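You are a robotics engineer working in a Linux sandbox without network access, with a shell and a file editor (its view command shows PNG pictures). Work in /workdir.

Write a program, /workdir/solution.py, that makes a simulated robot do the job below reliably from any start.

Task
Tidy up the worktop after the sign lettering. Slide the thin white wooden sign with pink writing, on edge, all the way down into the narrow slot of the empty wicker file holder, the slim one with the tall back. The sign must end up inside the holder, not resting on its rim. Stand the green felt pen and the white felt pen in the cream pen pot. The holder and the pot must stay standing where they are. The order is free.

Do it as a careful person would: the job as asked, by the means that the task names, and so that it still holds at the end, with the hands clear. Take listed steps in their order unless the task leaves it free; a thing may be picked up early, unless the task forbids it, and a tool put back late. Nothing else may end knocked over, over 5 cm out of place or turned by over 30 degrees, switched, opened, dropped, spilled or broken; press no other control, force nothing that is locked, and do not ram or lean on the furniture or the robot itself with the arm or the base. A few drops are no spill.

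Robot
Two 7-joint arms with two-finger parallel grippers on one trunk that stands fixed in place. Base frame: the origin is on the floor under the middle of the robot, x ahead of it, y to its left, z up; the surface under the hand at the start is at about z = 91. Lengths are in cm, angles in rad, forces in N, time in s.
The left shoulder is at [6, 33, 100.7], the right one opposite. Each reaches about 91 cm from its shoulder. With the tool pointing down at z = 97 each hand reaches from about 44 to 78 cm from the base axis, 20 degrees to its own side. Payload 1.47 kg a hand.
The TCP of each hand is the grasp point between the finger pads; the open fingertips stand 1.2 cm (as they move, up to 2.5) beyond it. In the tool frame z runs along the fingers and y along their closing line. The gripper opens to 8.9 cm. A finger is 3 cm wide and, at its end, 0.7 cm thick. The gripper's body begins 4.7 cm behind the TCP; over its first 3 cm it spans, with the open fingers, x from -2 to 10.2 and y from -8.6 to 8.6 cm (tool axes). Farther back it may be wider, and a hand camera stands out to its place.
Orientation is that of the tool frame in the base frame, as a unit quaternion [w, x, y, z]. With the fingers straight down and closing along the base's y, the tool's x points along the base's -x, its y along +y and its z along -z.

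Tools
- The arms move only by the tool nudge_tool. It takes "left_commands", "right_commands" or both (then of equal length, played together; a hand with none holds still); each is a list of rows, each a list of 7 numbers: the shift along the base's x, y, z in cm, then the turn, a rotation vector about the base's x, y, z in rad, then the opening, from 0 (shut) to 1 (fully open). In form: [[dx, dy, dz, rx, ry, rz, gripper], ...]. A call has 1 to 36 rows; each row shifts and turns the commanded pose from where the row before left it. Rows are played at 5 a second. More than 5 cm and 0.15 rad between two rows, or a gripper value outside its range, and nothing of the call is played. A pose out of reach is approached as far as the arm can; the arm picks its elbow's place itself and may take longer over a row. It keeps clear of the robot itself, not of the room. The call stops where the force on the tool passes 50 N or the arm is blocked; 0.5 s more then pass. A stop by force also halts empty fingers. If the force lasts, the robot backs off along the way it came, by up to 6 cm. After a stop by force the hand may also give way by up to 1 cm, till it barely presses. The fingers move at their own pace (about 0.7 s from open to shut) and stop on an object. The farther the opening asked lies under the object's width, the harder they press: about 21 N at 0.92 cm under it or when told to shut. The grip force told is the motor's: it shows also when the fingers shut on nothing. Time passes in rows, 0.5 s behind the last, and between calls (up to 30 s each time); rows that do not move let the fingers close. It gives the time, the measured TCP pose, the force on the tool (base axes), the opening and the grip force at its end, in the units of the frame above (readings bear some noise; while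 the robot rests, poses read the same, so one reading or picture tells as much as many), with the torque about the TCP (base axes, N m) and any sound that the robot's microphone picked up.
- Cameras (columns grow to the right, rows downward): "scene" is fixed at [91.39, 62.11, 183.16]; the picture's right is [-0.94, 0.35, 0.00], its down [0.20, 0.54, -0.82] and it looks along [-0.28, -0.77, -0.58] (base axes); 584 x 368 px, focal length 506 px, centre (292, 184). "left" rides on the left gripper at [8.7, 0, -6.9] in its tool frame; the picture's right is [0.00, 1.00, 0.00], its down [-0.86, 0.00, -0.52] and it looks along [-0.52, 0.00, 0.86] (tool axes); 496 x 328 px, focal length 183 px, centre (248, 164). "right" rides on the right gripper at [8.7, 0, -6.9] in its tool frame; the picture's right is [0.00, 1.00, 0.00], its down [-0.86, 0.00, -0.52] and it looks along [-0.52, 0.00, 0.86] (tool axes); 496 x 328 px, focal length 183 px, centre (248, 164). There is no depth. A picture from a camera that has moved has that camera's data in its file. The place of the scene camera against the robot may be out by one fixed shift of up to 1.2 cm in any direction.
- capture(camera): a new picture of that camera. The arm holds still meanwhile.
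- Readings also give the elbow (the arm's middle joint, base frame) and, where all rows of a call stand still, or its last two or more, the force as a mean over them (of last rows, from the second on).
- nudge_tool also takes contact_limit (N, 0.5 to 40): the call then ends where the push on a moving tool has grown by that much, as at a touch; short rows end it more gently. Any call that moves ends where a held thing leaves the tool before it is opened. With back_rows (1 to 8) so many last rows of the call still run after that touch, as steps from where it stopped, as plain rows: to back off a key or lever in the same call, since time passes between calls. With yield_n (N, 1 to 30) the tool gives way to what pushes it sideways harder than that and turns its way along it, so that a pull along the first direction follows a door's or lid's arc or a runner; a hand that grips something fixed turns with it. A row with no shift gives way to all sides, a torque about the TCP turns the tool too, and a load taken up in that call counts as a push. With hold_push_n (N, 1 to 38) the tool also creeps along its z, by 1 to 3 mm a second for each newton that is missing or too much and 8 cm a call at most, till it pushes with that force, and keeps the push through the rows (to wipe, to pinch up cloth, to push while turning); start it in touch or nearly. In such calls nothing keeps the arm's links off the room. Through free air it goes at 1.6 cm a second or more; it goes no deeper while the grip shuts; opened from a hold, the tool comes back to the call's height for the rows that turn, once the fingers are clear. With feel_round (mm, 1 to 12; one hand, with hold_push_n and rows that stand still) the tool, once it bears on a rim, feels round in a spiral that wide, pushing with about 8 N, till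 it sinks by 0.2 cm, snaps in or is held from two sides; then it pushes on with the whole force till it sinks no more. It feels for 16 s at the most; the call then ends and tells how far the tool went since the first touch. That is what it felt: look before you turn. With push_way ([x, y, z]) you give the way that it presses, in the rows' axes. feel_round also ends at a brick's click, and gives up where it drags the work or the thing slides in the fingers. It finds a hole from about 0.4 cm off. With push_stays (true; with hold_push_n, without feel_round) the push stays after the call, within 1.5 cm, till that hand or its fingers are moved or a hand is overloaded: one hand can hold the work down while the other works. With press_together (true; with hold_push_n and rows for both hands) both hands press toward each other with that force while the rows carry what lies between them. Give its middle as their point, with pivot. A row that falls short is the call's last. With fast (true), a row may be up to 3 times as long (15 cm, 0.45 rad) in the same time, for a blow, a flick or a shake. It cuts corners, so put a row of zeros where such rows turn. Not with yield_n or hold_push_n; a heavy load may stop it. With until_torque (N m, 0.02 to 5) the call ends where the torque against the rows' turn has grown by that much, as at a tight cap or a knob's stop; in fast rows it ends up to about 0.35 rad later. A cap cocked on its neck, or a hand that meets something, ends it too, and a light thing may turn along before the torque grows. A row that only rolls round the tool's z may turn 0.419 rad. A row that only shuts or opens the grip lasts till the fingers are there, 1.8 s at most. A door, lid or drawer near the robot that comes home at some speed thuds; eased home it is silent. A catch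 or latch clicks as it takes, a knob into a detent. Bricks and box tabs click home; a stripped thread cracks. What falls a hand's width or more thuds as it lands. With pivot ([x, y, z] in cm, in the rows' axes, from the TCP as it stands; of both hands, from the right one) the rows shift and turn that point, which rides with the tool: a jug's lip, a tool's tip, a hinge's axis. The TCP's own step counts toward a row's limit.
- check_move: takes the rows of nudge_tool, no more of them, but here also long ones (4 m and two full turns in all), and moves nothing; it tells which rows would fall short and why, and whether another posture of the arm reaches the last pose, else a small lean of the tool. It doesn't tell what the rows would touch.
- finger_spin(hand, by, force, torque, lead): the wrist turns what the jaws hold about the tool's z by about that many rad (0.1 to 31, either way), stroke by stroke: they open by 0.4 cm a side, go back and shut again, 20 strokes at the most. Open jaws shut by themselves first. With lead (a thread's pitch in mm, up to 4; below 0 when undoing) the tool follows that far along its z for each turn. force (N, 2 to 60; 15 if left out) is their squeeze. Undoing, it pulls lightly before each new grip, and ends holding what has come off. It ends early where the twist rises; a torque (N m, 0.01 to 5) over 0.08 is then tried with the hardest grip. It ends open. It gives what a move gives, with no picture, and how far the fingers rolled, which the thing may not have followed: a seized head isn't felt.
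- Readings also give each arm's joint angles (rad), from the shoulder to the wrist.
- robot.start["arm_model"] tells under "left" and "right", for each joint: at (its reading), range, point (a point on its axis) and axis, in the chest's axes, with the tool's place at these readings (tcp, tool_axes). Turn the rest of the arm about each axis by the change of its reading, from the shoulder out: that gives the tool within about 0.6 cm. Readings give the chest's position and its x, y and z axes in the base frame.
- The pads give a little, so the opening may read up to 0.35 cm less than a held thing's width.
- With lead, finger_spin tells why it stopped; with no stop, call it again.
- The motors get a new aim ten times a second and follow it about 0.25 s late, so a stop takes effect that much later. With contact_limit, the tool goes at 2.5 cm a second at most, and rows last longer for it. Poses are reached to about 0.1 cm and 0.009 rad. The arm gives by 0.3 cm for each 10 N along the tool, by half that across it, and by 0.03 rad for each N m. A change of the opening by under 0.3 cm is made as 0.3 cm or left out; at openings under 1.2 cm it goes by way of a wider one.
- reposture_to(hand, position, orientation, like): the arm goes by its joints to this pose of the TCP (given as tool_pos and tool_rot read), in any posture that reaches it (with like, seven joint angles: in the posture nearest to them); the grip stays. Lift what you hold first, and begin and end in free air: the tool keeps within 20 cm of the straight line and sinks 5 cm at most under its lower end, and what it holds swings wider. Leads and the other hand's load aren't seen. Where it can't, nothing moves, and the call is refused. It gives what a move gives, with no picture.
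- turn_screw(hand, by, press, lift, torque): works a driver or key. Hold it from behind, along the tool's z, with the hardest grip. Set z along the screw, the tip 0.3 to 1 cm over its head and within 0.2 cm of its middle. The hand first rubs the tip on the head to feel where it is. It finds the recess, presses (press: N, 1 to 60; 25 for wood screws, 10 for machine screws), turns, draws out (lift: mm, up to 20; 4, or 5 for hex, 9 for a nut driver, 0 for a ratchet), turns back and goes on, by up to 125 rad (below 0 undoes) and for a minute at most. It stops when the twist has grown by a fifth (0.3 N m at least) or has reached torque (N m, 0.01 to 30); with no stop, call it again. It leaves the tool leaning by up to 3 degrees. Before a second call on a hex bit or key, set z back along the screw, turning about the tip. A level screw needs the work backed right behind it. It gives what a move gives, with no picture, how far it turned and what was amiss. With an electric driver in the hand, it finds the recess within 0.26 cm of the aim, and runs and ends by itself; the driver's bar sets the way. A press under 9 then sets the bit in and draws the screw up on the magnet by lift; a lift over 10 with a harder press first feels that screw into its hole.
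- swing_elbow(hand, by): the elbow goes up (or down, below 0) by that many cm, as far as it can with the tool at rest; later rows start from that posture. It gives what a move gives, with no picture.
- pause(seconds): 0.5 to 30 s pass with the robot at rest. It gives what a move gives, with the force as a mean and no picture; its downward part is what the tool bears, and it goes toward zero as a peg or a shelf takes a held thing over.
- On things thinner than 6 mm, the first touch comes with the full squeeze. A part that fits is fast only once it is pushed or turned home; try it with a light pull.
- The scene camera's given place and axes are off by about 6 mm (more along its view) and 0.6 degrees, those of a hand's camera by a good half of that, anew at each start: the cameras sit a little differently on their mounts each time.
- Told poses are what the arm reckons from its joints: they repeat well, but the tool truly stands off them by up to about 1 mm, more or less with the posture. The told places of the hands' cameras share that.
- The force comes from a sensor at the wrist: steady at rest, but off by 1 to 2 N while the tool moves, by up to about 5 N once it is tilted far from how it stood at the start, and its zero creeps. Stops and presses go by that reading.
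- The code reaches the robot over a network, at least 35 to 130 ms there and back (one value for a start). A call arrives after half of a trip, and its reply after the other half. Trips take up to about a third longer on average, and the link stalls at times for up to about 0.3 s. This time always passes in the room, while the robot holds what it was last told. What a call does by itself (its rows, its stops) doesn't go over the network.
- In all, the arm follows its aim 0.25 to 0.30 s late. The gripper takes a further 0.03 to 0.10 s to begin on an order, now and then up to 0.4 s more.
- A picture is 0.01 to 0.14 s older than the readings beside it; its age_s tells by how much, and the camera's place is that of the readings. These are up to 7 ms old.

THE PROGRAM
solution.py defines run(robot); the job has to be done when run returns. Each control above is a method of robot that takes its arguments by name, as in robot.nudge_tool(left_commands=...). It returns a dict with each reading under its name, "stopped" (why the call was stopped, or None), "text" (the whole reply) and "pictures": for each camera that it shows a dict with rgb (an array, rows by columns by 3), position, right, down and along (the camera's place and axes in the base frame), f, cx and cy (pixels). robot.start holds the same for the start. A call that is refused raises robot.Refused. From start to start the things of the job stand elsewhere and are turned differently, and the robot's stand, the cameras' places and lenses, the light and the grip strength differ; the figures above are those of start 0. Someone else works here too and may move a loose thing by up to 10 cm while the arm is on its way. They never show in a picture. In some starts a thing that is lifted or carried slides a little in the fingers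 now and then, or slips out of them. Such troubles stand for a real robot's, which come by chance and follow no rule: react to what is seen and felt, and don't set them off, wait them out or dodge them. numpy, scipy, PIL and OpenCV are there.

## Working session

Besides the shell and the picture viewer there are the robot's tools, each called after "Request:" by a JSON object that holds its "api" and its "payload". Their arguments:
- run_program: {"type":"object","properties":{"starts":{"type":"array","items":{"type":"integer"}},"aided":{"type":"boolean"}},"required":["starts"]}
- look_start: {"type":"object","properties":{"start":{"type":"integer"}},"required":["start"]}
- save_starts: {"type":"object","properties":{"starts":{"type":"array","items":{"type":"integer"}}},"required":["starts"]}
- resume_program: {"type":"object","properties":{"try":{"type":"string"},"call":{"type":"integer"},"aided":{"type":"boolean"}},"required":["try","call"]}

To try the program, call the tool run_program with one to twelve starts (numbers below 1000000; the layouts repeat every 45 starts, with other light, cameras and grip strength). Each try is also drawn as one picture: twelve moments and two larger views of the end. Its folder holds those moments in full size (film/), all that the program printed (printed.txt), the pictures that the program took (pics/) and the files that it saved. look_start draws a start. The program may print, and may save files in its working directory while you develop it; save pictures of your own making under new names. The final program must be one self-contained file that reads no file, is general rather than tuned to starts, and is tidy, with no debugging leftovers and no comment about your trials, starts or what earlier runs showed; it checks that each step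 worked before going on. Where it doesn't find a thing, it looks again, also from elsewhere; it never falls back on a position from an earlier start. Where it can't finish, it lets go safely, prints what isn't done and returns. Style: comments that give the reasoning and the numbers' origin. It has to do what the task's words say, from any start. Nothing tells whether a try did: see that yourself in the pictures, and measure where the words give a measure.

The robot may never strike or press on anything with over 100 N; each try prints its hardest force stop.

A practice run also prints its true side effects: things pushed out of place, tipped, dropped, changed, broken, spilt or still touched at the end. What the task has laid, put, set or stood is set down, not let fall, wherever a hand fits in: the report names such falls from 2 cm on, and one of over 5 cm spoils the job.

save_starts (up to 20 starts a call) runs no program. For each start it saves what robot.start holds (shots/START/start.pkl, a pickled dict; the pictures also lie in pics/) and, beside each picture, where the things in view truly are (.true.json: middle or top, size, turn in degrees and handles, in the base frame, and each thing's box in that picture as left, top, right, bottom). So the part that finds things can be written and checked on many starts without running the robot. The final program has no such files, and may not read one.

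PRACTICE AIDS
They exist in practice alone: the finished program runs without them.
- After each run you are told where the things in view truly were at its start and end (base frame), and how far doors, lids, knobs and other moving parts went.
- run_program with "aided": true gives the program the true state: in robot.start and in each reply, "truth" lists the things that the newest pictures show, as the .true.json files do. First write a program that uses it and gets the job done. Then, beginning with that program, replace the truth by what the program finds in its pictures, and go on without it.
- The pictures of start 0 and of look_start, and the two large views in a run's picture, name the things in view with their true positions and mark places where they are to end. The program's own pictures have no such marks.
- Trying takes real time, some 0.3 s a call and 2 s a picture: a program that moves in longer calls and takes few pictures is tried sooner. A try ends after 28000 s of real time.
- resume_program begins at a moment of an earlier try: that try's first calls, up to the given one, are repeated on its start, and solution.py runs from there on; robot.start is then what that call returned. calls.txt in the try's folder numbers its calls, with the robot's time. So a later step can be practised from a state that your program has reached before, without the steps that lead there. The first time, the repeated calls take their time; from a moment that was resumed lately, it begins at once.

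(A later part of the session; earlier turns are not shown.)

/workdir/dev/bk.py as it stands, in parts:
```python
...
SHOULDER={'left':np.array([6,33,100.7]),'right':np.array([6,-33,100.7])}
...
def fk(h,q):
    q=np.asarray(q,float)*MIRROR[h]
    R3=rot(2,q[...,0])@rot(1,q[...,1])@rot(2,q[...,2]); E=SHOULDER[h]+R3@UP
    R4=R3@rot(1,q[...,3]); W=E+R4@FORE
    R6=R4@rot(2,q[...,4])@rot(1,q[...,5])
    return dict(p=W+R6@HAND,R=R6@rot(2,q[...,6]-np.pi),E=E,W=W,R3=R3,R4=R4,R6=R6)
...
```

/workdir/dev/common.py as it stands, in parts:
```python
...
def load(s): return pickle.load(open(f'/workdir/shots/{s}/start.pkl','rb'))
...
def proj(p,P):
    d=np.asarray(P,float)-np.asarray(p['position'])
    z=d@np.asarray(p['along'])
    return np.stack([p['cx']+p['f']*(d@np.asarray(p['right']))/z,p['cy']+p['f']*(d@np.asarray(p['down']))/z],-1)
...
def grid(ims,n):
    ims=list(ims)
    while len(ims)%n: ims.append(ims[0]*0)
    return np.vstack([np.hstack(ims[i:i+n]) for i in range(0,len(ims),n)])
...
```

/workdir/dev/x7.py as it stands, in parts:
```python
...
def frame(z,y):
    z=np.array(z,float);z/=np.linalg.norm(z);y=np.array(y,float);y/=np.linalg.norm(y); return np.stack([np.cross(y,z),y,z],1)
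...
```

View /workdir/dev/m.png

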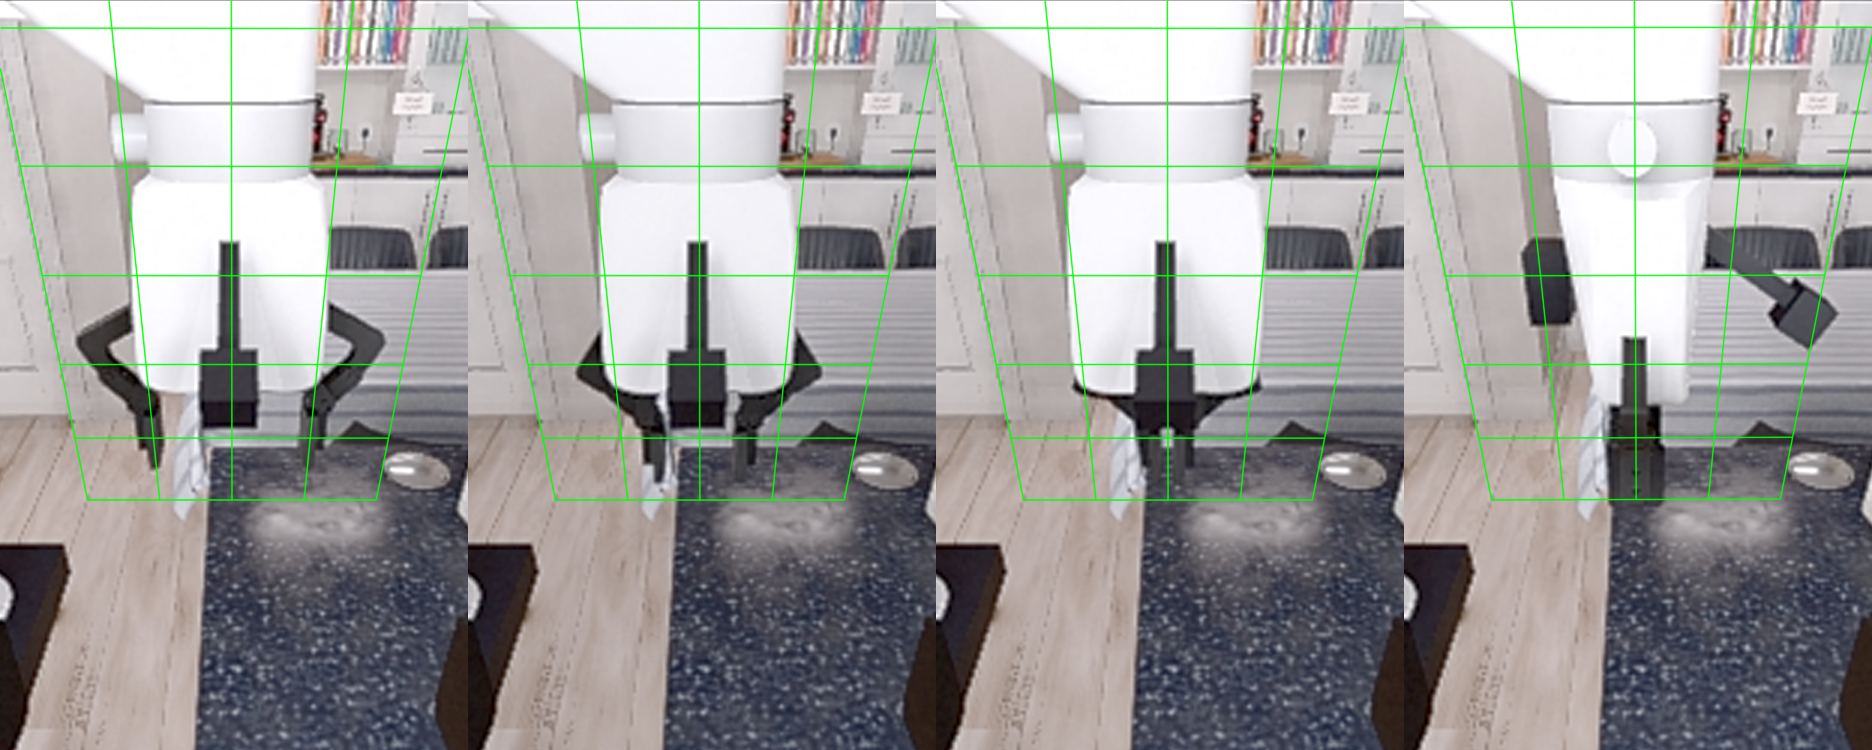

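```bash
cd /workdir; cat > dev/t3.py <<'E'
import sys; sys.path.insert(0,'/workdir/dev')
from fitgeo import *
exec(open('dev/bk.py').read())
def tip(w): return 1.2+5.5*(np.sqrt(1-((3.5465-(8.88-w)/2)/5.5)**2)-.7644)
def hand(w):
    t=tip(w); o=[]
    for s in(1,-1):
        o+=[(x,s*(w/2+.6),t-z,.95) for x in(-.7,.7) for z in(.8,2.2)]+[(0,s*(w/2+1.1),t-4,1.7),(0,s*(4.2+.3*w),t-7,1.9)]
        o+=[(0,s*2.4,-6,3),(0,s*2,-9.5,3.6),(0,s*1.7,-12.5,4)]
    return np.array(o+[(0,0,-16,4.6),(9.2,0,-7.7,2.4),(6,0,-10.5,1.4),(-4.2,0,-9.3,2.8)])
def balls(h,q,w):
    f=fk(h,q); H=hand(w); c=[f['p']+H[:,:3]@f['R'].T]; r=[H[:,3]]
    A=np.array([(-7.6,0,4,4.8),(-7.6,0,-.5,5),(-3.5,0,1,6),(0,0,0,7)]); c.append(f['W']+A[:,:3]@f['R6'].T); r.append(A[:,3])
    A=np.array([(0,0,0,9),(-5,0,5,8),(-7.75,0,12,5.5),(-7.75,0,17,5.5),(-7.75,0,22,6),(-7.75,0,28,6.5)]); c.append(f['E']+A[:,:3]@f['R4'].T); r.append(A[:,3])
    A=np.array([(0,0,0,10),(0,0,9,8.5),(0,0,16,6.5),(1.5,0,23,7)]); c.append(SHOULDER[h]+A[:,:3]@f['R3'].T); r.append(A[:,3])
    return np.vstack(c),np.concatenate(r)
ims=[]
for s in (0,10,3,9,52,37):
    d=load(s); p=d['pictures']['scene']; im=p['rgb'].copy()
    for h in('left','right'):
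        c,r=balls(h,d[h+'_joint angles'],8.88); u=proj(p,c); z=(c-p['position'])@p['along']
        for a,b,zz in zip(u,r,z):
            if zz>5: cv2.circle(im,tuple(a.astype(int)),int(b*p['f']/zz),(255,0,0) if h=='left' else (0,0,255),1,cv2.LINE_AA)
    for x in(0,-5):
        u=proj(p,[[x,0,74],[x,0,140]]).astype(int); cv2.line(im,tuple(u[0]),tuple(u[1]),(0,255,0) if x==0 else (255,255,0),1)
    ims.append(im)
Image.fromarray(grid(ims,3)).save('dev/m.png')
E
python dev/t3.py
```

```text
(no output)
```

View /workdir/dev/m.png

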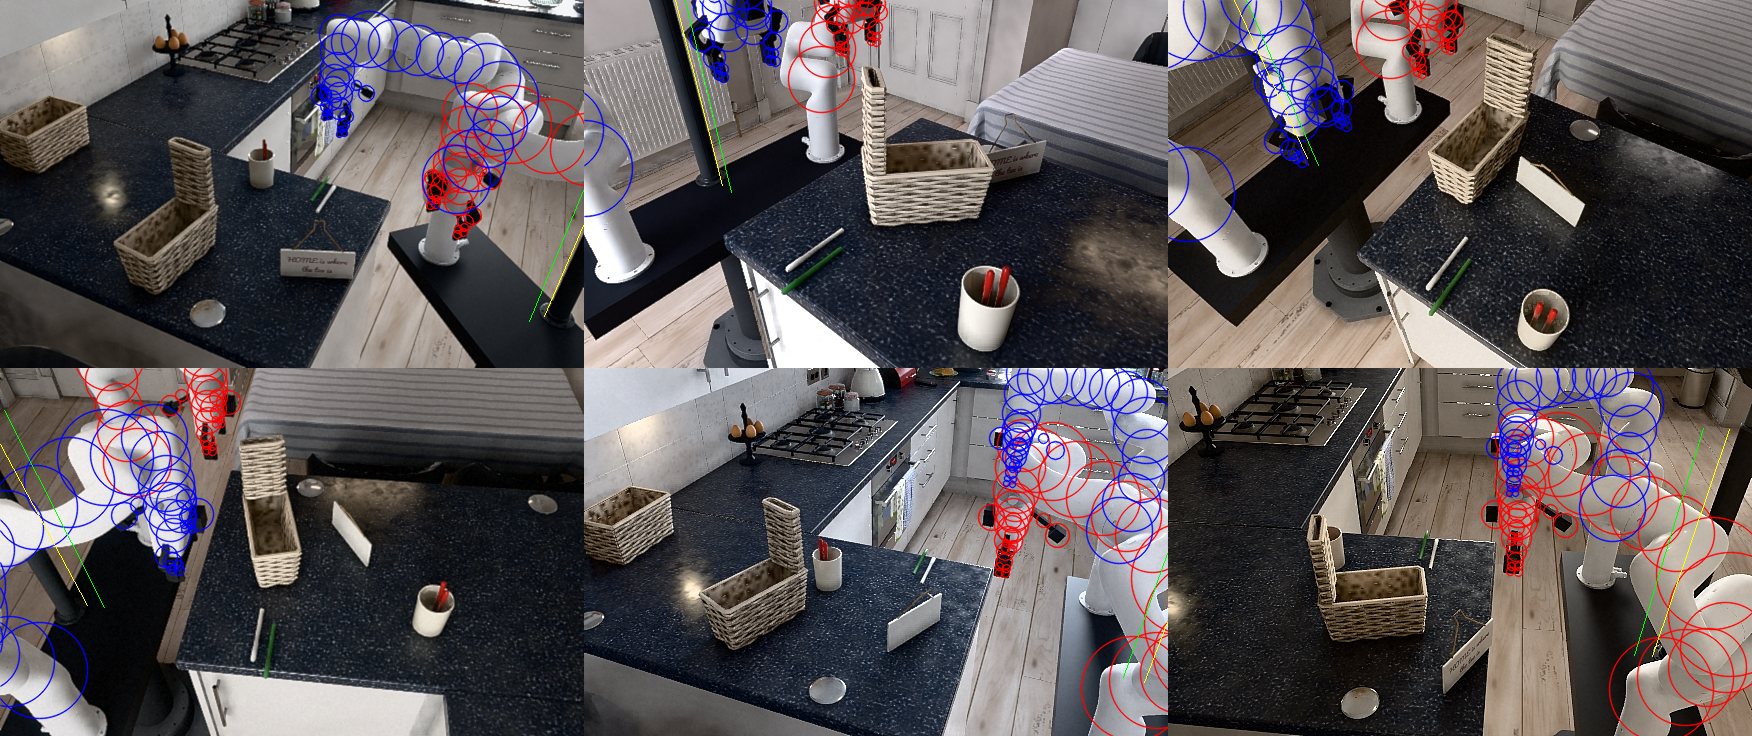

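```bash
cd /workdir; cat > dev/t4.py <<'E'
import sys; sys.path.insert(0,'/workdir/dev')
from common import *
ims=[]
for s in (0,4,9,16,26,37):
    d=load(s)
    for c in('left','right'): ims.append(d['pictures'][c]['rgb'])
Image.fromarray(grid(ims,4)).save('dev/m.png')
E
python dev/t4.py
```

```text
(no output)
```

View /workdir/dev/m.png

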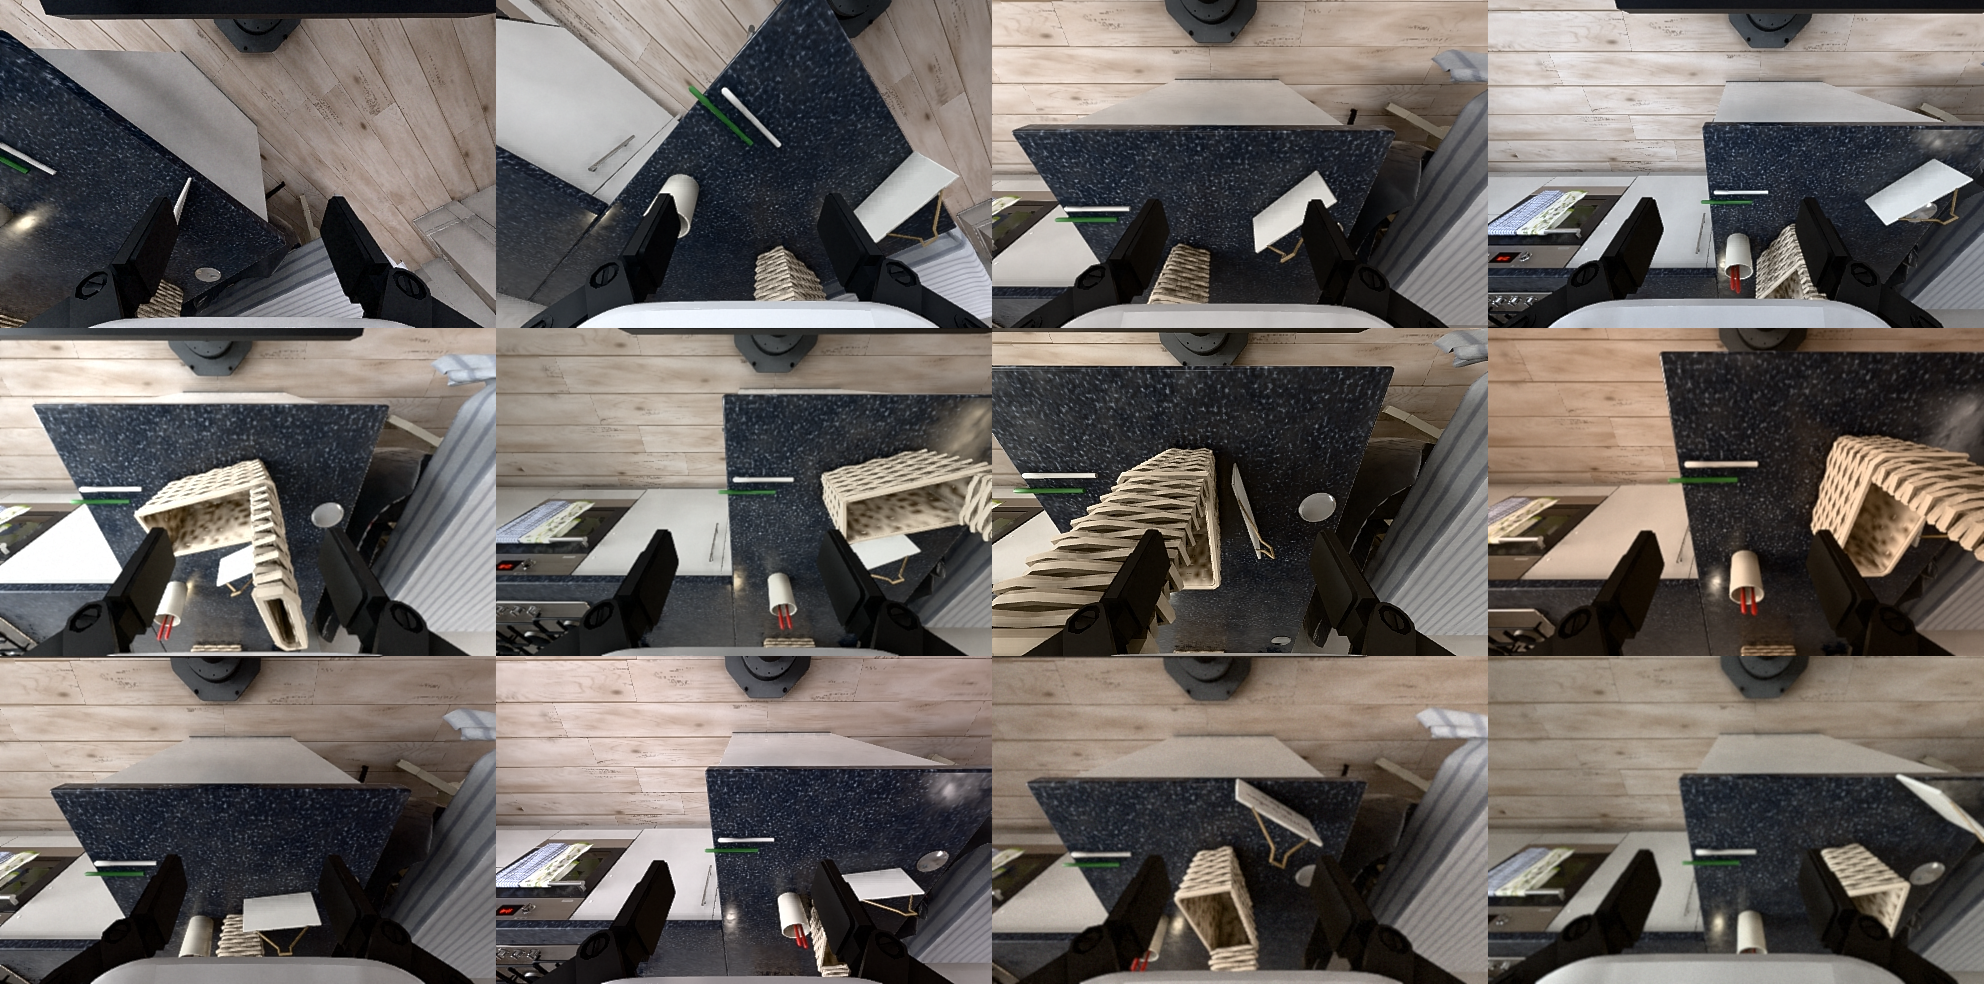

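```bash
mkdir -p /workdir/dev/src; cd /workdir; cat > dev/src/a_core.py <<'E'
import itertools

import cv2
import numpy as np
from scipy.ndimage import map_coordinates
from scipy.optimize import least_squares
from scipy.spatial.transform import Rotation

TOP = 91.0  # height of the worktop
HANDS = ("left", "right")
OTHER = {"left": "right", "right": "left"}
X, Y, Z = 0, 1, 2


class Trouble(Exception):
    """A step did not work out; the message says what was seen or felt."""


# ---------------------------------------------------------------- frames
# A pose is a 4 x 4 matrix (cm). Leading array axes hold many poses at once.

def shift(v):
    v = np.asarray(v, float)
    pose = np.zeros(v.shape[:-1] + (4, 4)) + np.eye(4)
    pose[..., :3, 3] = v
    return pose


def turn(axis, angle):
    angle = np.asarray(angle, float)
    pose = np.zeros(angle.shape + (4, 4)) + np.eye(4)
    i, j = (axis + 1) % 3, (axis + 2) % 3
    pose[..., i, i] = pose[..., j, j] = np.cos(angle)
    pose[..., j, i] = np.sin(angle)
    pose[..., i, j] = -np.sin(angle)
    return pose


def twist(six):
    """The pose that shifts by six[:3] and turns by the rotation vector six[3:]."""
    pose = shift(six[:3])
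    pose[:3, :3] = Rotation.from_rotvec(six[3:]).as_matrix()
    return pose


def inverse(pose):
    return np.linalg.inv(pose)


def place(pose, points):
    """Points given in a pose's own axes, in the axes that the pose is given in."""
    return np.asarray(points, float) @ np.swapaxes(pose[..., :3, :3], -1, -2) + pose[..., None, :3, 3]


def unit(v):
    v = np.asarray(v, float)
    return v / np.maximum(np.linalg.norm(v, axis=-1, keepdims=True), 1e-9)


def difference(start, end):
    """Shift and rotation vector, in base axes, that lead from one pose to another."""
    spin = Rotation.from_matrix(end[..., :3, :3] @ np.swapaxes(start[..., :3, :3], -1, -2))
    return end[..., :3, 3] - start[..., :3, 3], spin.as_rotvec()


def aim(position, z, y):
    """The pose at a position whose z axis is z and whose y axis is nearest to y."""
    z = unit(z)
    x = unit(np.cross(y, z))
    pose = shift(position)
    pose[:3, :3] = np.stack([x, np.cross(z, x), z], 1)
    return pose


def box(pose, low, high):
    """An obstacle: the matrix that takes base points to its middle, and its half sizes."""
    low, high = np.array(low, float), np.array(high, float)
    return inverse(pose @ shift((low + high) / 2)), (high - low) / 2


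def box_gap(obstacle, points):
    """Distance of points from a box, below zero inside it."""
    to_box, half = obstacle
    out = np.abs(points @ to_box[:3, :3].T + to_box[:3, 3]) - half
    beyond = np.maximum(out, 0)
    deepest = np.maximum(np.maximum(out[..., X], out[..., Y]), out[..., Z])
    return np.sqrt(np.einsum("...i,...i", beyond, beyond)) + np.minimum(deepest, 0)


# ---------------------------------------------------------------- the arms
# Link lengths as in robot.start["arm_model"]; the left arm counts its odd joints backward.
SHOULDER = {"left": np.array([6.0, 33.0, 100.7]), "right": np.array([6.0, -33.0, 100.7])}
SENSE = {"left": np.array([-1.0, 1, -1, 1, -1, 1, -1]), "right": np.ones(7)}
UPPER, FORE, WRIST = np.array([5.25, 0, 29.3]), np.array([-7.75, 0, 34.25]), np.array([-7.6, 0, 24.7])
NONE = np.zeros(3)
CHAIN = ((NONE, Z), (NONE, Y), (NONE, Z), (UPPER, Y), (FORE, Z), (NONE, Y), (WRIST, Z))
# Joint ranges used here. They end short of the stops, of the straight elbow (0.4)
# and of the bends at which the hand would meet its own arm.
Q_LOW = np.array([-2.9, -1.9, -2.9, 0.58, -2.9, -1.45, -2.85])
Q_HIGH = np.array([2.9, 1.9, 2.9, 2.75, 2.9, 2.6, 2.85])
FULL_OPEN = 8.88

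# Balls (x, y, z, radius) that cover the links, keyed by the joint whose frame they ride in.
# They are sized on pictures of the robot and err on the large side.
LINK_BALLS = {
    2: np.array([(0, 0, 9, 10.5), (0, 0, 16, 9), (1.5, 0, 23, 8)]),
    3: np.array([(0, 0, 0, 9.5), (-5, 0, 5, 8.5), (-7.75, 0, 12, 6), (-7.75, 0, 17, 6),
                 (-7.75, 0, 22, 6.5), (-7.75, 0, 28, 7)]),
    5: np.array([(0, 0, 0, 7.3), (-3.5, 0, 1, 6.3), (-7.6, 0, -0.5, 5.3), (-7.6, 0, 4, 5)]),
}
# The same links and the hand as boxes, for the arm that stands still.
LINK_BOXES = {2: ((-9, -11, -8), (12, 11, 36)), 3: ((-14, -9, -7), (6, 9, 40)),
              5: ((-13, -8, -7), (6, 8, 10)), 6: ((-11.5, -8.7, -16), (6, 8.7, 2.5))}
MAST = box(np.eye(4), (-15, -5, 70), (-5, 5, 200))  # the post between the shoulders


def joint_frames(hand, q):
    q = np.asarray(q, float) * SENSE[hand]
    frames, pose = [], shift(SHOULDER[hand])
    for i, (offset, axis) in enumerate(CHAIN):
        pose = pose @ shift(offset) @ turn(axis, q[..., i])
        frames.append(pose)
    return frames


def tool_at(hand, q):
    return joint_frames(hand, q)[6] @ turn(Z, np.pi)


def postures(hand, pose, count=58):
    """All joint angles that reach a tool pose, for `count` angles of the last joint.

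    That angle fixes the wrist, the wrist's distance fixes the elbow's bend, and the
    remaining joints follow with two choices each at wrist and shoulder.
    """
    q7 = np.linspace(Q_LOW[6], Q_HIGH[6], count)
    wrist = pose @ turn(Z, np.pi - q7) @ shift(-WRIST)
    home = place(inverse(wrist), [SHOULDER[hand]])[:, 0]
    a, b = np.linalg.norm(UPPER), np.linalg.norm(FORE)
    cosine = ((home ** 2).sum(1) - a * a - b * b) / (2 * a * b)
    q4 = np.arccos(np.clip(cosine, -1, 1)) + np.arccos(UPPER @ FORE / (a * b))
    back = -FORE - place(turn(Y, -q4), [UPPER])[:, 0]
    ratio = back[:, Z] / np.hypot(home[:, X], home[:, Z])
    solved = (np.abs(cosine) < 1) & (np.abs(ratio) < 1)
    found = [np.zeros((0, 7))]
    for bend in (1, -1) if solved.any() else ():
        q6 = bend * np.arccos(np.clip(ratio, -1, 1)) - np.arctan2(home[:, X], home[:, Z])
        bent = place(turn(Y, q6), home[:, None])[:, 0]
        q5 = np.arctan2(back[:, Y], back[:, X]) - np.arctan2(bent[:, Y], bent[:, X])
        upper = wrist @ turn(Y, -q6) @ turn(Z, -q5) @ turn(Y, -q4)
        for lean in (1, -1):
            q1 = np.arctan2(lean * upper[:, 1, 2], lean * upper[:, 0, 2])
            q2 = lean * np.arccos(np.clip(upper[:, 2, 2], -1, 1))
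            q3 = np.arctan2(lean * upper[:, 2, 1], -lean * upper[:, 2, 0])
            q = np.stack([q1, q2, q3, q4, q5, q6, q7], 1)
            q = ((q + np.pi) % (2 * np.pi) - np.pi) * SENSE[hand]
            found.append(q[solved & in_range(q)])
    return np.concatenate(found)


def in_range(q):
    return ((q >= Q_LOW) & (q <= Q_HIGH)).all(-1)


def strain(q):
    """How awkward a posture is: near the ends of the ranges, stretched, or twisted."""
    near_end = np.maximum(0.5 - np.minimum(q - Q_LOW, Q_HIGH - q), 0)
    straight_wrist = np.maximum(0.3 - np.abs(q[..., 5]), 0)
    twisted = q ** 2 @ np.array([0.25, 0.05, 0.3, 0, 0.1, 0, 0.05])
    return 10 * (near_end ** 2).sum(-1) + 8 * straight_wrist ** 2 + twisted


def follow(hand, q, goal, steps):
    """The postures passed on a straight move to a pose, and whether it gets there.

    The controller takes the smallest joint change for each step, and so does this.
    """
    path = [q]
    for left in list(range(steps, 0, -1)) + [1]:
        frames = joint_frames(hand, q)
        tool = frames[6] @ turn(Z, np.pi)
        error = np.concatenate(difference(tool, goal), -1) / left
        axes = np.stack([f[..., :3, axis] for f, (_, axis) in zip(frames, CHAIN)], -2) * SENSE[hand][:, None]
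        levers = tool[..., None, :3, 3] - np.stack([f[..., :3, 3] for f in frames], -2)
        effect = np.concatenate([np.cross(axes, levers), axes], -1)
        square = np.swapaxes(effect, -1, -2) @ effect + 1e-4 * np.eye(6)
        q = q + np.clip((effect @ np.linalg.solve(square, error[..., None]))[..., 0], -0.4, 0.4)
        path.append(q)
    path = np.stack(path, -2)
    miss, twisted = difference(tool_at(hand, q), goal)
    there = (np.linalg.norm(miss, axis=-1) < 0.1) & (np.linalg.norm(twisted, axis=-1) < 0.01)
    return path, there & in_range(path[..., 1:, :]).all(-1)


def fingertip(width):
    """How far the fingertips stand beyond the TCP: they swing on 5.5 cm links."""
    return np.sqrt(5.5 ** 2 - (width / 2 - 0.9) ** 2) - 3.0


def hand_balls(width):
    """Balls that cover fingers, links, body and camera, in the tool frame."""
    tip = fingertip(width)
    balls = [(0, 0, -16, 4.8), (9.2, 0, -7.7, 2.5), (6, 0, -10.5, 1.4), (-4.2, 0, -9.3, 2.9)]
    for side in (1, -1):
        balls += [(0, side * 2.4, -6, 3), (0, side * 2, -9.5, 3.6), (0, side * 1.7, -12.5, 4),
                  (0, side * (4.2 + 0.3 * width), tip - 7, 1.9), (0, side * (width / 2 + 1.2), tip - 4, 1.8)]
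        for x in (-1.05, 0, 1.05):
            balls += [(x, side * (width / 2 + 0.35), tip - 0.5, 0.5)]
        for x, back in itertools.product((-0.7, 0.7), (1.4, 2.5)):
            balls += [(x, side * (width / 2 + 0.7), tip - back, 0.85)]
    return np.array(balls)


def arm_balls(hand, q, on_tool):
    """Centres and radii of all balls of an arm; `on_tool` are those that ride with the tool."""
    frames = joint_frames(hand, q)
    parts = [(frames[i], balls) for i, balls in LINK_BALLS.items()]
    parts.append((frames[6] @ turn(Z, np.pi), on_tool))
    return (np.concatenate([place(frame, balls[:, :3]) for frame, balls in parts], -2),
            np.concatenate([balls[:, 3] for _, balls in parts]))


def arm_boxes(hand, q):
    frames = joint_frames(hand, q)
    return [box(frames[i], *corners) for i, corners in LINK_BOXES.items()]


def clearance(hand, q, on_tool, obstacles):
    """Least gap between an arm and the obstacles, the worktop, the mast and its own foot.

    Fingers and what they hold may come close to the worktop, so that gap counts
    only for the larger balls.
    """
    centres, radii = arm_balls(hand, q, on_tool)
    height = centres[..., Z] - radii - TOP
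    gap = np.where((radii > 1.5) | (height < -0.3), height, np.inf)
    gap[..., 0] = np.inf  # the shoulder is behind the worktop's edge
    for obstacle in obstacles + [MAST]:
        gap = np.minimum(gap, box_gap(obstacle, centres) - radii)
    foot = box(shift(SHOULDER[hand]), (-10, -12, -30), (10, 12, 10))
    outer = slice(len(LINK_BALLS[2]) + len(LINK_BALLS[3]), None)
    return np.minimum(gap.min(-1), (box_gap(foot, centres[..., outer, :]) - radii[outer]).min(-1))
E
cat > dev/t5.py <<'E'
import sys; sys.path.insert(0,'/workdir/dev')
from common import load
exec(open('dev/src/a_core.py').read())
np.set_printoptions(precision=2,suppress=True,linewidth=200)
import time
zs=set()
for s in range(45):
    d=load(s)
    print(s,d['left_tool_pos'],d['right_tool_pos'],np.array(d['left_joint angles']),np.array(d['right_joint angles'])) if s%4==0 else None
d=load(3)
for h in HANDS:
    q=np.array(d[h+'_joint angles']); T=tool_at(h,q); print(T[:3,3],d[h+'_tool_pos'])
    t=time.time(); Q=postures(h,T); print(len(Q),abs(tool_at(h,Q)-T).max(),time.time()-t)
    t=time.time(); P,ok=follow(h,Q,shift([0,0,5])@T,3); print(ok.mean(),time.time()-t)
    t=time.time(); print(clearance(h,P,hand_balls(3),arm_boxes(OTHER[h],d[OTHER[h]+'_joint angles'])).min(),time.time()-t)
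print([ (w,round(fingertip(w),2)) for w in (0,1.1,2.7,4.4,8.88)])
E
python dev/t5.py; python - <<'E'
import json,glob
z=set()
for f in glob.glob('/workdir/shots/*/pics/*.true.json'):
    for t in json.load(open(f))['things']:
        if t['name'] in('wooden plaque','pen pot'): z.add((t['name'],tuple(t['foot_top_z'])))
print(z)
E
```

```text
0 [31.68, -4.73, 115.47] [37.24, -50.15, 115.82] [ 0.89 -0.03  0.08  1.53  0.    1.64 -2.17] [-1.14 -0.42  0.46  1.85  0.18  1.67  2.44]
4 [36.5, 14.15, 113.84] [34.34, -18.86, 122.24] [ 0.93 -0.39 -0.28  1.92 -0.11  1.6  -2.48] [ 1.15 -0.46 -0.43  1.68 -0.2   1.89 -2.44]
8 [36.63, 13.63, 122.04] [34.89, -17.71, 115.32] [ 1.13 -0.29 -0.42  1.56 -0.12  1.84 -2.46] [ 1.17 -0.54 -0.45  1.94 -0.23  1.7  -2.4 ]
12 [35.64, 16.25, 123.35] [34.94, -17.68, 115.94] [ 1.06 -0.34 -0.38  1.56 -0.13  1.89 -2.48] [ 1.22 -0.54 -0.48  1.91 -0.24  1.72 -2.38]
16 [34.56, 18.34, 117.44] [36.42, -14.38, 118.84] [ 1.19 -0.54 -0.46  1.87 -0.23  1.76 -2.4 ] [ 1.1  -0.36 -0.4   1.72 -0.14  1.75 -2.44]
20 [35.35, 16.81, 118.33] [35.72, -16.17, 114.96] [ 0.99 -0.43 -0.33  1.8  -0.14  1.75 -2.48] [ 1.11 -0.47 -0.42  1.92 -0.18  1.66 -2.42]
24 [34.68, 18.17, 121.27] [36.58, -58.87, 115.27] [ 1.21 -0.47 -0.46  1.7  -0.21  1.86 -2.41] [-0.66 -0.22 -0.04  1.74 -0.01  1.62  2.45]
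28 [33.4, 20.4, 115.43] [32.68, -32.99, 115.46] [ 1.07 -0.61 -0.4   1.99 -0.23  1.72 -2.44] [-0.81 -0.77  0.43  2.05  0.3   1.8   2.72]
32 [37.81, 10.32, 118.53] [33.91, -19.5, 115.55] [ 0.87 -0.22 -0.2   1.64 -0.04  1.72 -2.48] [ 1.2  -0.61 -0.47  1.97 -0.27  1.73 -2.37]
36 [35.66, 16.24, 114.2] [35.1, -17.31, 123.4] [ 0.94 -0.46 -0.3   1.95 -0.13  1.63 -2.48] [ 1.13 -0.39 -0.43  1.59 -0.16  1.9  -2.46]
40 [35.59, 16.33, 117.69] [37.09, -12.72, 122.64] [ 1.18 -0.46 -0.46  1.81 -0.2   1.74 -2.41] [ 0.97 -0.23 -0.31  1.51 -0.07  1.85 -2.49]
44 [36.4, 14.39, 122.84] [36.13, -15.09, 119.02] [ 1.14 -0.3  -0.44  1.54 -0.13  1.87 -2.46] [ 1.15 -0.39 -0.43  1.73 -0.16  1.76 -2.43]
[ 36.14  15.12 117.62] [36.13, 15.11, 117.57]
35 3.907985046680551e-14 0.001186370849609375
0.9428571428571428 0.0023572444915771484
-0.5378076233418767 0.002003908157348633
[ 35.73 -16.13 119.76] [35.73, -16.09, 119.77]
34 5.684341886080802e-14 0.0005741119384765625
0.8823529411764706 0.0015187263488769531
0.38093503398073914 0.001863718032836914
[(0, np.float64(2.43)), (1.1, np.float64(2.49)), (2.7, np.float64(2.48)), (4.4, np.float64(2.34)), (8.88, np.float64(1.21))]
{('pen pot', (91.0, 101.0)), ('wooden plaque', (91.0, 106.3))}
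```

```bash
cd /workdir; cat > dev/src/x_survey.py <<'E'
import pickle
def run(robot):
    np.set_printoptions(precision=2,suppress=True,linewidth=200)
    st=[robot.start]; log=[]
    def q(h): return np.array(st[0][h+'_joint angles'])
    def keep(p,name): log.append(dict(name=name,pic=p,st={k:v for k,v in st[0].items() if k not in('pictures','arm_model')}))
    def cap(c):
        r=robot.capture(camera=c); keep(r['pictures'][c],c); log[-1]['truth']=r['truth']
    for c,p in robot.start['pictures'].items(): keep(p,c); log[-1]['truth']=robot.start['truth']
    rows={}
    for h in HANDS:
        p=np.array(st[0][h+'_tool_pos']); up=max(126-p[2],0); back=unit((SHOULDER[h]-p)*[1,1,0])*3
        rows[h+'_commands']=[[0,0,up/4,0,0,0,0.]]*4+[[*map(float,back),1,0,0,0,0.]]+[[0]*7]*2
    st[0]=robot.nudge_tool(**rows)
    print('risen',st[0]['left_tool_pos'],st[0]['right_tool_pos'],q('left'),q('right'))
    low=box(np.eye(4),(20,-200,0),(200,200,121))
    def go(h,T):
        Q=postures(h,T); q0=q(h); H=hand_balls(0); obs=arm_boxes(OTHER[h],q(OTHER[h]))
        c=strain(Q)+.3*abs(Q-q0).sum(1)
        for i in np.argsort(c)[:15]:
            P=np.linspace(q0,Q[i],15)
            g=clearance(h,P[1:],H,obs).min(); cen,r=arm_balls(h,P,H); g2=(box_gap(low,cen[:,3:])-r[3:]).min()
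            if g>1 and g2>0: break
        else: print('no way',h,T[:3,3],g,g2); return False
        n=int(np.ceil(abs(Q[i]-q0).max()/.8))
        for qi in np.linspace(q0,Q[i],n+1)[1:]:
            t=tool_at(h,qi); x,y,z,w=Rotation.from_matrix(t[:3,:3]).as_quat()
            st[0]=robot.reposture_to(hand=h,position=t[:3,3].tolist(),orientation=[w,x,y,z],like=qi.tolist())
        print(h,Q[i],round(g,1),round(g2,1)); return True
    def pose(p,yaw,pitch): return shift(p)@turn(Z,np.radians(yaw))@turn(Y,np.radians(180-pitch))@turn(Z,np.pi)
    for h in HANDS:
        s=1 if h=='left' else -1
        for T in (pose((44,s*24,127),s*90,10),pose((46,s*16,131),0,45),pose((34,s*44,133),-s*40,50)):
            if go(h,T): cap(h)
    cap('scene')
    pickle.dump(log,open('log.pkl','wb'))
E
cat dev/src/a_core.py dev/src/x_survey.py > solution.py
python - <<'E'
exec(open('/workdir/dev/src/a_core.py').read())
np.set_printoptions(precision=2,suppress=True,linewidth=200)
def pose(p,yaw,pitch): return shift(p)@turn(Z,np.radians(yaw))@turn(Y,np.radians(180-pitch))@turn(Z,np.pi)
for h in HANDS:
    s=1 if h=='left' else -1
    for T in (pose((44,s*24,127),s*90,10),pose((46,s*16,131),0,45),pose((34,s*44,133),-s*40,50)):
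        Q=postures(h,T); print(T[:3,0],T[:3,2],Q[strain(Q).argmin()],strain(Q).min())
E
```

```text
[-0.    0.98  0.17] [ 0.    0.17 -0.98] [ 1.38 -0.01 -1.01  1.14 -0.2   2.07  1.85] 0.9564373552535039
[0.71 0.   0.71] [ 0.71  0.   -0.71] [ 0.12 -0.54  0.29  1.86 -0.17  1.08  0.45] 0.05633654328737111
[ 0.49 -0.41  0.77] [ 0.59 -0.49 -0.64] [ 0.01 -0.72 -0.51  1.79  0.45  1.59 -1.05] 0.17962575936739295
[ 0.   -0.98  0.17] [ 0.   -0.17 -0.98] [ 1.38 -0.01 -1.01  1.14 -0.2   2.07  1.85] 0.9564373552535661
[0.71 0.   0.71] [ 0.71  0.   -0.71] [ 0.12 -0.54  0.29  1.86 -0.17  1.08  0.45] 0.05633654328737109
[0.49 0.41 0.77] [ 0.59  0.49 -0.64] [ 0.01 -0.72 -0.51  1.79  0.45  1.59 -1.05] 0.17962575936739295
```

Request:
{"api": "run_program", "payload": {"starts": [0,4,7,9,11,16,21,25,26,27,40,24], "aided": true}}

```text
start 0: the program crashed; ended at 0 s after 1 calls; force stops 0; side effects: none; picture: runs/015_start0/film.png
truly, at the start (base frame, cm): felt pen middle [38.5, -54.1, 91.5], turned -45.0 degrees; band pot top [54.4, -64.0, 91.4], turned -142.0 degrees; felt pen middle [38.8, -48.8, 91.5], turned -45.0 degrees; wooden plaque middle [53.0, -21.8, 98.7], turned 158.0 degrees; felt pen middle [53.4, -62.7, 98.5], turned -52.0 degrees; felt pen middle [53.1, -65.0, 98.5], turned -52.0 degrees; pen pot middle [54.4, -64.0, 96.0], turned -142.0 degrees
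truly, at the end (base frame, cm): felt pen middle [38.5, -54.1, 91.5], turned -45.0 degrees; band pot top [54.4, -64.0, 91.4], turned -142.0 degrees; felt pen middle [38.8, -48.8, 91.5], turned -45.0 degrees; wooden plaque middle [53.0, -21.8, 98.7], turned 158.0 degrees; felt pen middle [53.4, -62.7, 98.5], turned -52.0 degrees; felt pen middle [53.1, -65.0, 98.5], turned -52.0 degrees; pen pot middle [54.4, -64.0, 96.0], turned -142.0 degrees
Traceback (most recent call last):
  File "solution.py", line 256, in run
    st[0]=robot.nudge_tool(**rows)
          ~~~~~~~~~~~~~~~~^^^^^^^^
Refused: a row must be a list of 7 entries

start 4: the program crashed; ended at 0 s after 1 calls; force stops 0; side effects: none; picture: runs/015_start4/film.png
truly, at the start (base frame, cm): felt pen middle [60.5, -21.0, 91.5], turned 0.0 degrees; band pot top [77.9, -17.7, 91.4], turned -6.0 degrees; felt pen middle [57.0, -17.1, 91.5], turned 0.0 degrees; wooden plaque middle [52.8, 22.4, 98.7], turned 139.0 degrees
truly, at the end (base frame, cm): felt pen middle [60.5, -21.0, 91.5], turned 0.0 degrees; band pot top [77.9, -17.7, 91.4], turned -6.0 degrees; felt pen middle [57.0, -17.1, 91.5], turned 0.0 degrees; wooden plaque middle [52.8, 22.4, 98.7], turned 139.0 degrees
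Traceback (most recent call last):
  File "solution.py", line 256, in run
    st[0]=robot.nudge_tool(**rows)
          ~~~~~~~~~~~~~~~~^^^^^^^^
Refused: a row must be a list of 7 entries

start 7: the program crashed; ended at 0 s after 1 calls; force stops 0; side effects: none; picture: runs/015_start7/film.png
truly, at the start (base frame, cm): felt pen middle [60.5, -11.0, 91.5], turned 0.0 degrees; band pot top [81.8, 8.7, 91.4], turned 104.0 degrees; felt pen middle [57.0, -7.1, 91.5], turned 0.0 degrees; wooden plaque middle [51.1, 22.3, 98.7], turned 62.0 degrees; felt pen middle [81.4, 10.3, 98.5], turned -166.0 degrees; felt pen middle [83.4, 9.1, 98.5], turned -166.0 degrees; pen pot middle [81.8, 8.7, 96.0], turned 104.0 degrees
truly, at the end (base frame, cm): felt pen middle [60.5, -11.0, 91.5], turned 0.0 degrees; band pot top [81.8, 8.7, 91.4], turned 104.0 degrees; felt pen middle [57.0, -7.1, 91.5], turned 0.0 degrees; wooden plaque middle [51.1, 22.3, 98.7], turned 62.0 degrees; felt pen middle [81.4, 10.3, 98.5], turned -166.0 degrees; felt pen middle [83.4, 9.1, 98.5], turned -166.0 degrees; pen pot middle [81.8, 8.7, 96.0], turned 104.0 degrees
Traceback (most recent call last):
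  File "solution.py", line 256, in run
    st[0]=robot.nudge_tool(**rows)
          ~~~~~~~~~~~~~~~~^^^^^^^^
Refused: a row must be a list of 7 entries

start 9: the program crashed; ended at 0 s after 1 calls; force stops 0; side effects: none; picture: runs/015_start9/film.png
truly, at the start (base frame, cm): felt pen middle [50.5, -16.0, 91.5], turned 0.0 degrees; band pot top [87.1, -4.5, 91.4], turned 56.0 degrees; felt pen middle [47.0, -12.1, 91.5], turned 0.0 degrees; wooden plaque middle [66.1, 18.3, 98.7], turned 124.0 degrees; leaflet basket top [46.9, 13.6, 91.6], turned 16.0 degrees; leaflet basket middle [46.9, 13.6, 105.8], turned 16.0 degrees
truly, at the end (base frame, cm): felt pen middle [50.5, -16.0, 91.5], turned 0.0 degrees; band pot top [87.1, -4.5, 91.4], turned 56.0 degrees; felt pen middle [47.0, -12.1, 91.5], turned 0.0 degrees; wooden plaque middle [66.1, 18.3, 98.7], turned 124.0 degrees; leaflet basket top [46.9, 13.6, 91.6], turned 16.0 degrees; leaflet basket middle [46.9, 13.6, 105.8], turned 16.0 degrees
Traceback (most recent call last):
  File "solution.py", line 256, in run
    st[0]=robot.nudge_tool(**rows)
          ~~~~~~~~~~~~~~~~^^^^^^^^
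Refused: a row must be a list of 7 entries

start 11: the program crashed; ended at 0 s after 1 calls; force stops 0; side effects: none; picture: runs/015_start11/film.png
truly, at the start (base frame, cm): felt pen middle [60.5, -16.0, 91.5], turned 0.0 degrees; felt pen middle [57.0, -12.1, 91.5], turned 0.0 degrees; wooden plaque middle [66.1, 24.0, 98.7], turned -147.0 degrees; felt pen middle [66.6, -6.8, 98.5], turned -110.0 degrees; felt pen middle [68.6, -5.8, 98.5], turned -110.0 degrees; pen pot middle [68.1, -7.3, 96.0], turned 160.0 degrees
truly, at the end (base frame, cm): felt pen middle [60.5, -16.0, 91.5], turned 0.0 degrees; felt pen middle [57.0, -12.1, 91.5], turned 0.0 degrees; wooden plaque middle [66.1, 24.0, 98.7], turned -147.0 degrees; felt pen middle [66.6, -6.8, 98.5], turned -110.0 degrees; felt pen middle [68.6, -5.8, 98.5], turned -110.0 degrees; pen pot middle [68.1, -7.3, 96.0], turned 160.0 degrees
Traceback (most recent call last):
  File "solution.py", line 256, in run
    st[0]=robot.nudge_tool(**rows)
          ~~~~~~~~~~~~~~~~^^^^^^^^
Refused: a row must be a list of 7 entries

start 16: the program crashed; ended at 0 s after 1 calls; force stops 0; side effects: none; picture: runs/015_start16/film.png
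truly, at the start (base frame, cm): felt pen middle [45.5, -21.0, 91.5], turned 0.0 degrees; band pot top [71.0, -11.7, 91.4], turned -150.0 degrees; felt pen middle [42.0, -17.1, 91.5], turned 0.0 degrees; wooden plaque middle [47.7, 21.5, 98.7], turned 16.0 degrees; leaflet basket top [47.7, 8.8, 91.6], turned 90.0 degrees; leaflet basket middle [47.7, 8.8, 105.8], turned 90.0 degrees; felt pen middle [69.6, -12.5, 98.5], turned -60.0 degrees; felt pen middle [70.2, -10.3, 98.5], turned -60.0 degrees; pen pot middle [71.0, -11.7, 96.0], turned -150.0 degrees
truly, at the end (base frame, cm): felt pen middle [45.5, -21.0, 91.5], turned 0.0 degrees; band pot top [71.0, -11.7, 91.4], turned -150.0 degrees; felt pen middle [42.0, -17.1, 91.5], turned 0.0 degrees; wooden plaque middle [47.7, 21.5, 98.7], turned 16.0 degrees; leaflet basket top [47.7, 8.8, 91.6], turned 90.0 degrees; leaflet basket middle [47.7, 8.8, 105.8], turned 90.0 degrees; felt pen middle [69.6, -12.5, 98.5], turned -60.0 degrees; felt pen middle [70.2, -10.3, 98.5], turned -60.0 degrees; pen pot middle [71.0, -11.7, 96.0], turned -150.0 degrees
Traceback (most recent call last):
  File "solution.py", line 256, in run
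    st[0]=robot.nudge_tool(**rows)
          ~~~~~~~~~~~~~~~~^^^^^^^^
Refused: a row must be a list of 7 entries

start 21: the program crashed; ended at 0 s after 1 calls; force stops 0; side effects: none; picture: runs/015_start21/film.png
truly, at the start (base frame, cm): felt pen middle [45.5, -21.0, 91.5], turned 0.0 degrees; band pot top [54.0, -18.5, 91.4], turned -103.0 degrees; felt pen middle [42.0, -17.1, 91.5], turned 0.0 degrees; wooden plaque middle [54.1, 21.3, 98.7], turned -84.0 degrees; felt pen middle [52.4, -18.1, 98.5], turned -13.0 degrees; felt pen middle [53.6, -20.1, 98.5], turned -13.0 degrees; pen pot middle [54.0, -18.5, 96.0], turned -103.0 degrees
truly, at the end (base frame, cm): felt pen middle [45.5, -21.0, 91.5], turned 0.0 degrees; band pot top [54.0, -18.5, 91.4], turned -103.0 degrees; felt pen middle [42.0, -17.1, 91.5], turned 0.0 degrees; wooden plaque middle [54.1, 21.3, 98.7], turned -84.0 degrees; felt pen middle [52.4, -18.1, 98.5], turned -13.0 degrees; felt pen middle [53.6, -20.1, 98.5], turned -13.0 degrees; pen pot middle [54.0, -18.5, 96.0], turned -103.0 degrees
Traceback (most recent call last):
  File "solution.py", line 256, in run
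    st[0]=robot.nudge_tool(**rows)
          ~~~~~~~~~~~~~~~~^^^^^^^^
Refused: a row must be a list of 7 entries

start 25: the program crashed; ended at 0 s after 1 calls; force stops 0; side effects: none; picture: runs/015_start25/film.png
truly, at the start (base frame, cm): felt pen middle [35.0, -50.6, 91.5], turned -45.0 degrees; band pot top [63.2, -59.4, 91.4], turned -144.0 degrees; felt pen middle [35.3, -45.3, 91.5], turned -45.0 degrees; wooden plaque middle [57.2, -15.0, 98.7], turned -88.0 degrees; felt pen middle [62.2, -58.2, 98.5], turned -54.0 degrees; felt pen middle [61.9, -60.4, 98.5], turned -54.0 degrees; pen pot middle [63.2, -59.4, 96.0], turned -144.0 degrees
truly, at the end (base frame, cm): felt pen middle [35.0, -50.6, 91.5], turned -45.0 degrees; band pot top [63.2, -59.4, 91.4], turned -144.0 degrees; felt pen middle [35.3, -45.3, 91.5], turned -45.0 degrees; wooden plaque middle [57.2, -15.0, 98.7], turned -88.0 degrees; felt pen middle [62.2, -58.2, 98.5], turned -54.0 degrees; felt pen middle [61.9, -60.4, 98.5], turned -54.0 degrees; pen pot middle [63.2, -59.4, 96.0], turned -144.0 degrees
Traceback (most recent call last):
  File "solution.py", line 256, in run
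    st[0]=robot.nudge_tool(**rows)
          ~~~~~~~~~~~~~~~~^^^^^^^^
Refused: a row must be a list of 7 entries

start 26: the program crashed; ended at 0 s after 1 calls; force stops 0; side effects: none; picture: runs/015_start26/film.png
truly, at the start (base frame, cm): felt pen middle [60.5, -16.0, 91.5], turned 0.0 degrees; band pot top [82.2, 2.2, 91.4], turned -169.0 degrees; felt pen middle [57.0, -12.1, 91.5], turned 0.0 degrees; wooden plaque middle [67.9, 23.8, 98.7], turned 100.0 degrees
truly, at the end (base frame, cm): felt pen middle [60.5, -16.0, 91.5], turned 0.0 degrees; band pot top [82.2, 2.2, 91.4], turned -169.0 degrees; felt pen middle [57.0, -12.1, 91.5], turned 0.0 degrees; wooden plaque middle [67.9, 23.8, 98.7], turned 100.0 degrees
Traceback (most recent call last):
  File "solution.py", line 256, in run
    st[0]=robot.nudge_tool(**rows)
          ~~~~~~~~~~~~~~~~^^^^^^^^
Refused: a row must be a list of 7 entries

start 27: the program crashed; ended at 0 s after 1 calls; force stops 0; side effects: none; picture: runs/015_start27/film.png
truly, at the start (base frame, cm): felt pen middle [60.5, -16.0, 91.5], turned 0.0 degrees; band pot top [77.7, -3.4, 91.4], turned -101.0 degrees; felt pen middle [57.0, -12.1, 91.5], turned 0.0 degrees; wooden plaque middle [65.6, 27.6, 98.7], turned 83.0 degrees; felt pen middle [76.1, -3.1, 98.5], turned -11.0 degrees; felt pen middle [77.4, -5.0, 98.5], turned -11.0 degrees; pen pot middle [77.7, -3.4, 96.0], turned -101.0 degrees
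truly, at the end (base frame, cm): felt pen middle [60.5, -16.0, 91.5], turned 0.0 degrees; band pot top [77.7, -3.4, 91.4], turned -101.0 degrees; felt pen middle [57.0, -12.1, 91.5], turned 0.0 degrees; wooden plaque middle [65.6, 27.6, 98.7], turned 83.0 degrees; felt pen middle [76.1, -3.1, 98.5], turned -11.0 degrees; felt pen middle [77.4, -5.0, 98.5], turned -11.0 degrees; pen pot middle [77.7, -3.4, 96.0], turned -101.0 degrees
Traceback (most recent call last):
  File "solution.py", line 256, in run
    st[0]=robot.nudge_tool(**rows)
          ~~~~~~~~~~~~~~~~^^^^^^^^
Refused: a row must be a list of 7 entries

start 40: the program crashed; ended at 0 s after 1 calls; force stops 0; side effects: none; picture: runs/015_start40/film.png
truly, at the start (base frame, cm): felt pen middle [60.5, -21.0, 91.5], turned 0.0 degrees; band pot top [85.9, -21.0, 91.4], turned 7.0 degrees; felt pen middle [57.0, -17.1, 91.5], turned 0.0 degrees; wooden plaque middle [69.5, 26.2, 98.7], turned -162.0 degrees
truly, at the end (base frame, cm): felt pen middle [60.5, -21.0, 91.5], turned 0.0 degrees; band pot top [85.9, -21.0, 91.4], turned 7.0 degrees; felt pen middle [57.0, -17.1, 91.5], turned 0.0 degrees; wooden plaque middle [69.5, 26.2, 98.7], turned -162.0 degrees
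Traceback (most recent call last):
  File "solution.py", line 256, in run
    st[0]=robot.nudge_tool(**rows)
          ~~~~~~~~~~~~~~~~^^^^^^^^
Refused: a row must be a list of 7 entries

start 24: the program crashed; ended at 0 s after 1 calls; force stops 0; side effects: none; picture: runs/015_start24/film.png
truly, at the start (base frame, cm): felt pen middle [60.5, -21.0, 91.5], turned 0.0 degrees; band pot top [88.9, -6.6, 91.4], turned 86.0 degrees; felt pen middle [57.0, -17.1, 91.5], turned 0.0 degrees; wooden plaque middle [54.3, 22.5, 98.7], turned -127.0 degrees
truly, at the end (base frame, cm): felt pen middle [60.5, -21.0, 91.5], turned 0.0 degrees; band pot top [88.9, -6.6, 91.4], turned 86.0 degrees; felt pen middle [57.0, -17.1, 91.5], turned 0.0 degrees; wooden plaque middle [54.3, 22.5, 98.7], turned -127.0 degrees
Traceback (most recent call last):
  File "solution.py", line 256, in run
    st[0]=robot.nudge_tool(**rows)
          ~~~~~~~~~~~~~~~~^^^^^^^^
Refused: a row must be a list of 7 entries
```

```bash
cd /workdir; sed -i 's/\[\*map(float,back),1,0,0,0,0.\]/[*map(float,back[:2]),1,0,0,0,0.]/' dev/src/x_survey.py; sed -i "s/^        print(h,Q\[i\],round(g,1),round(g2,1)); return True/        return True/; s/^    print('risen'.*$//" dev/src/x_survey.py; cat dev/src/a_core.py dev/src/x_survey.py > solution.py; rm -rf runs/015_*
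```

```text
(no output)
```

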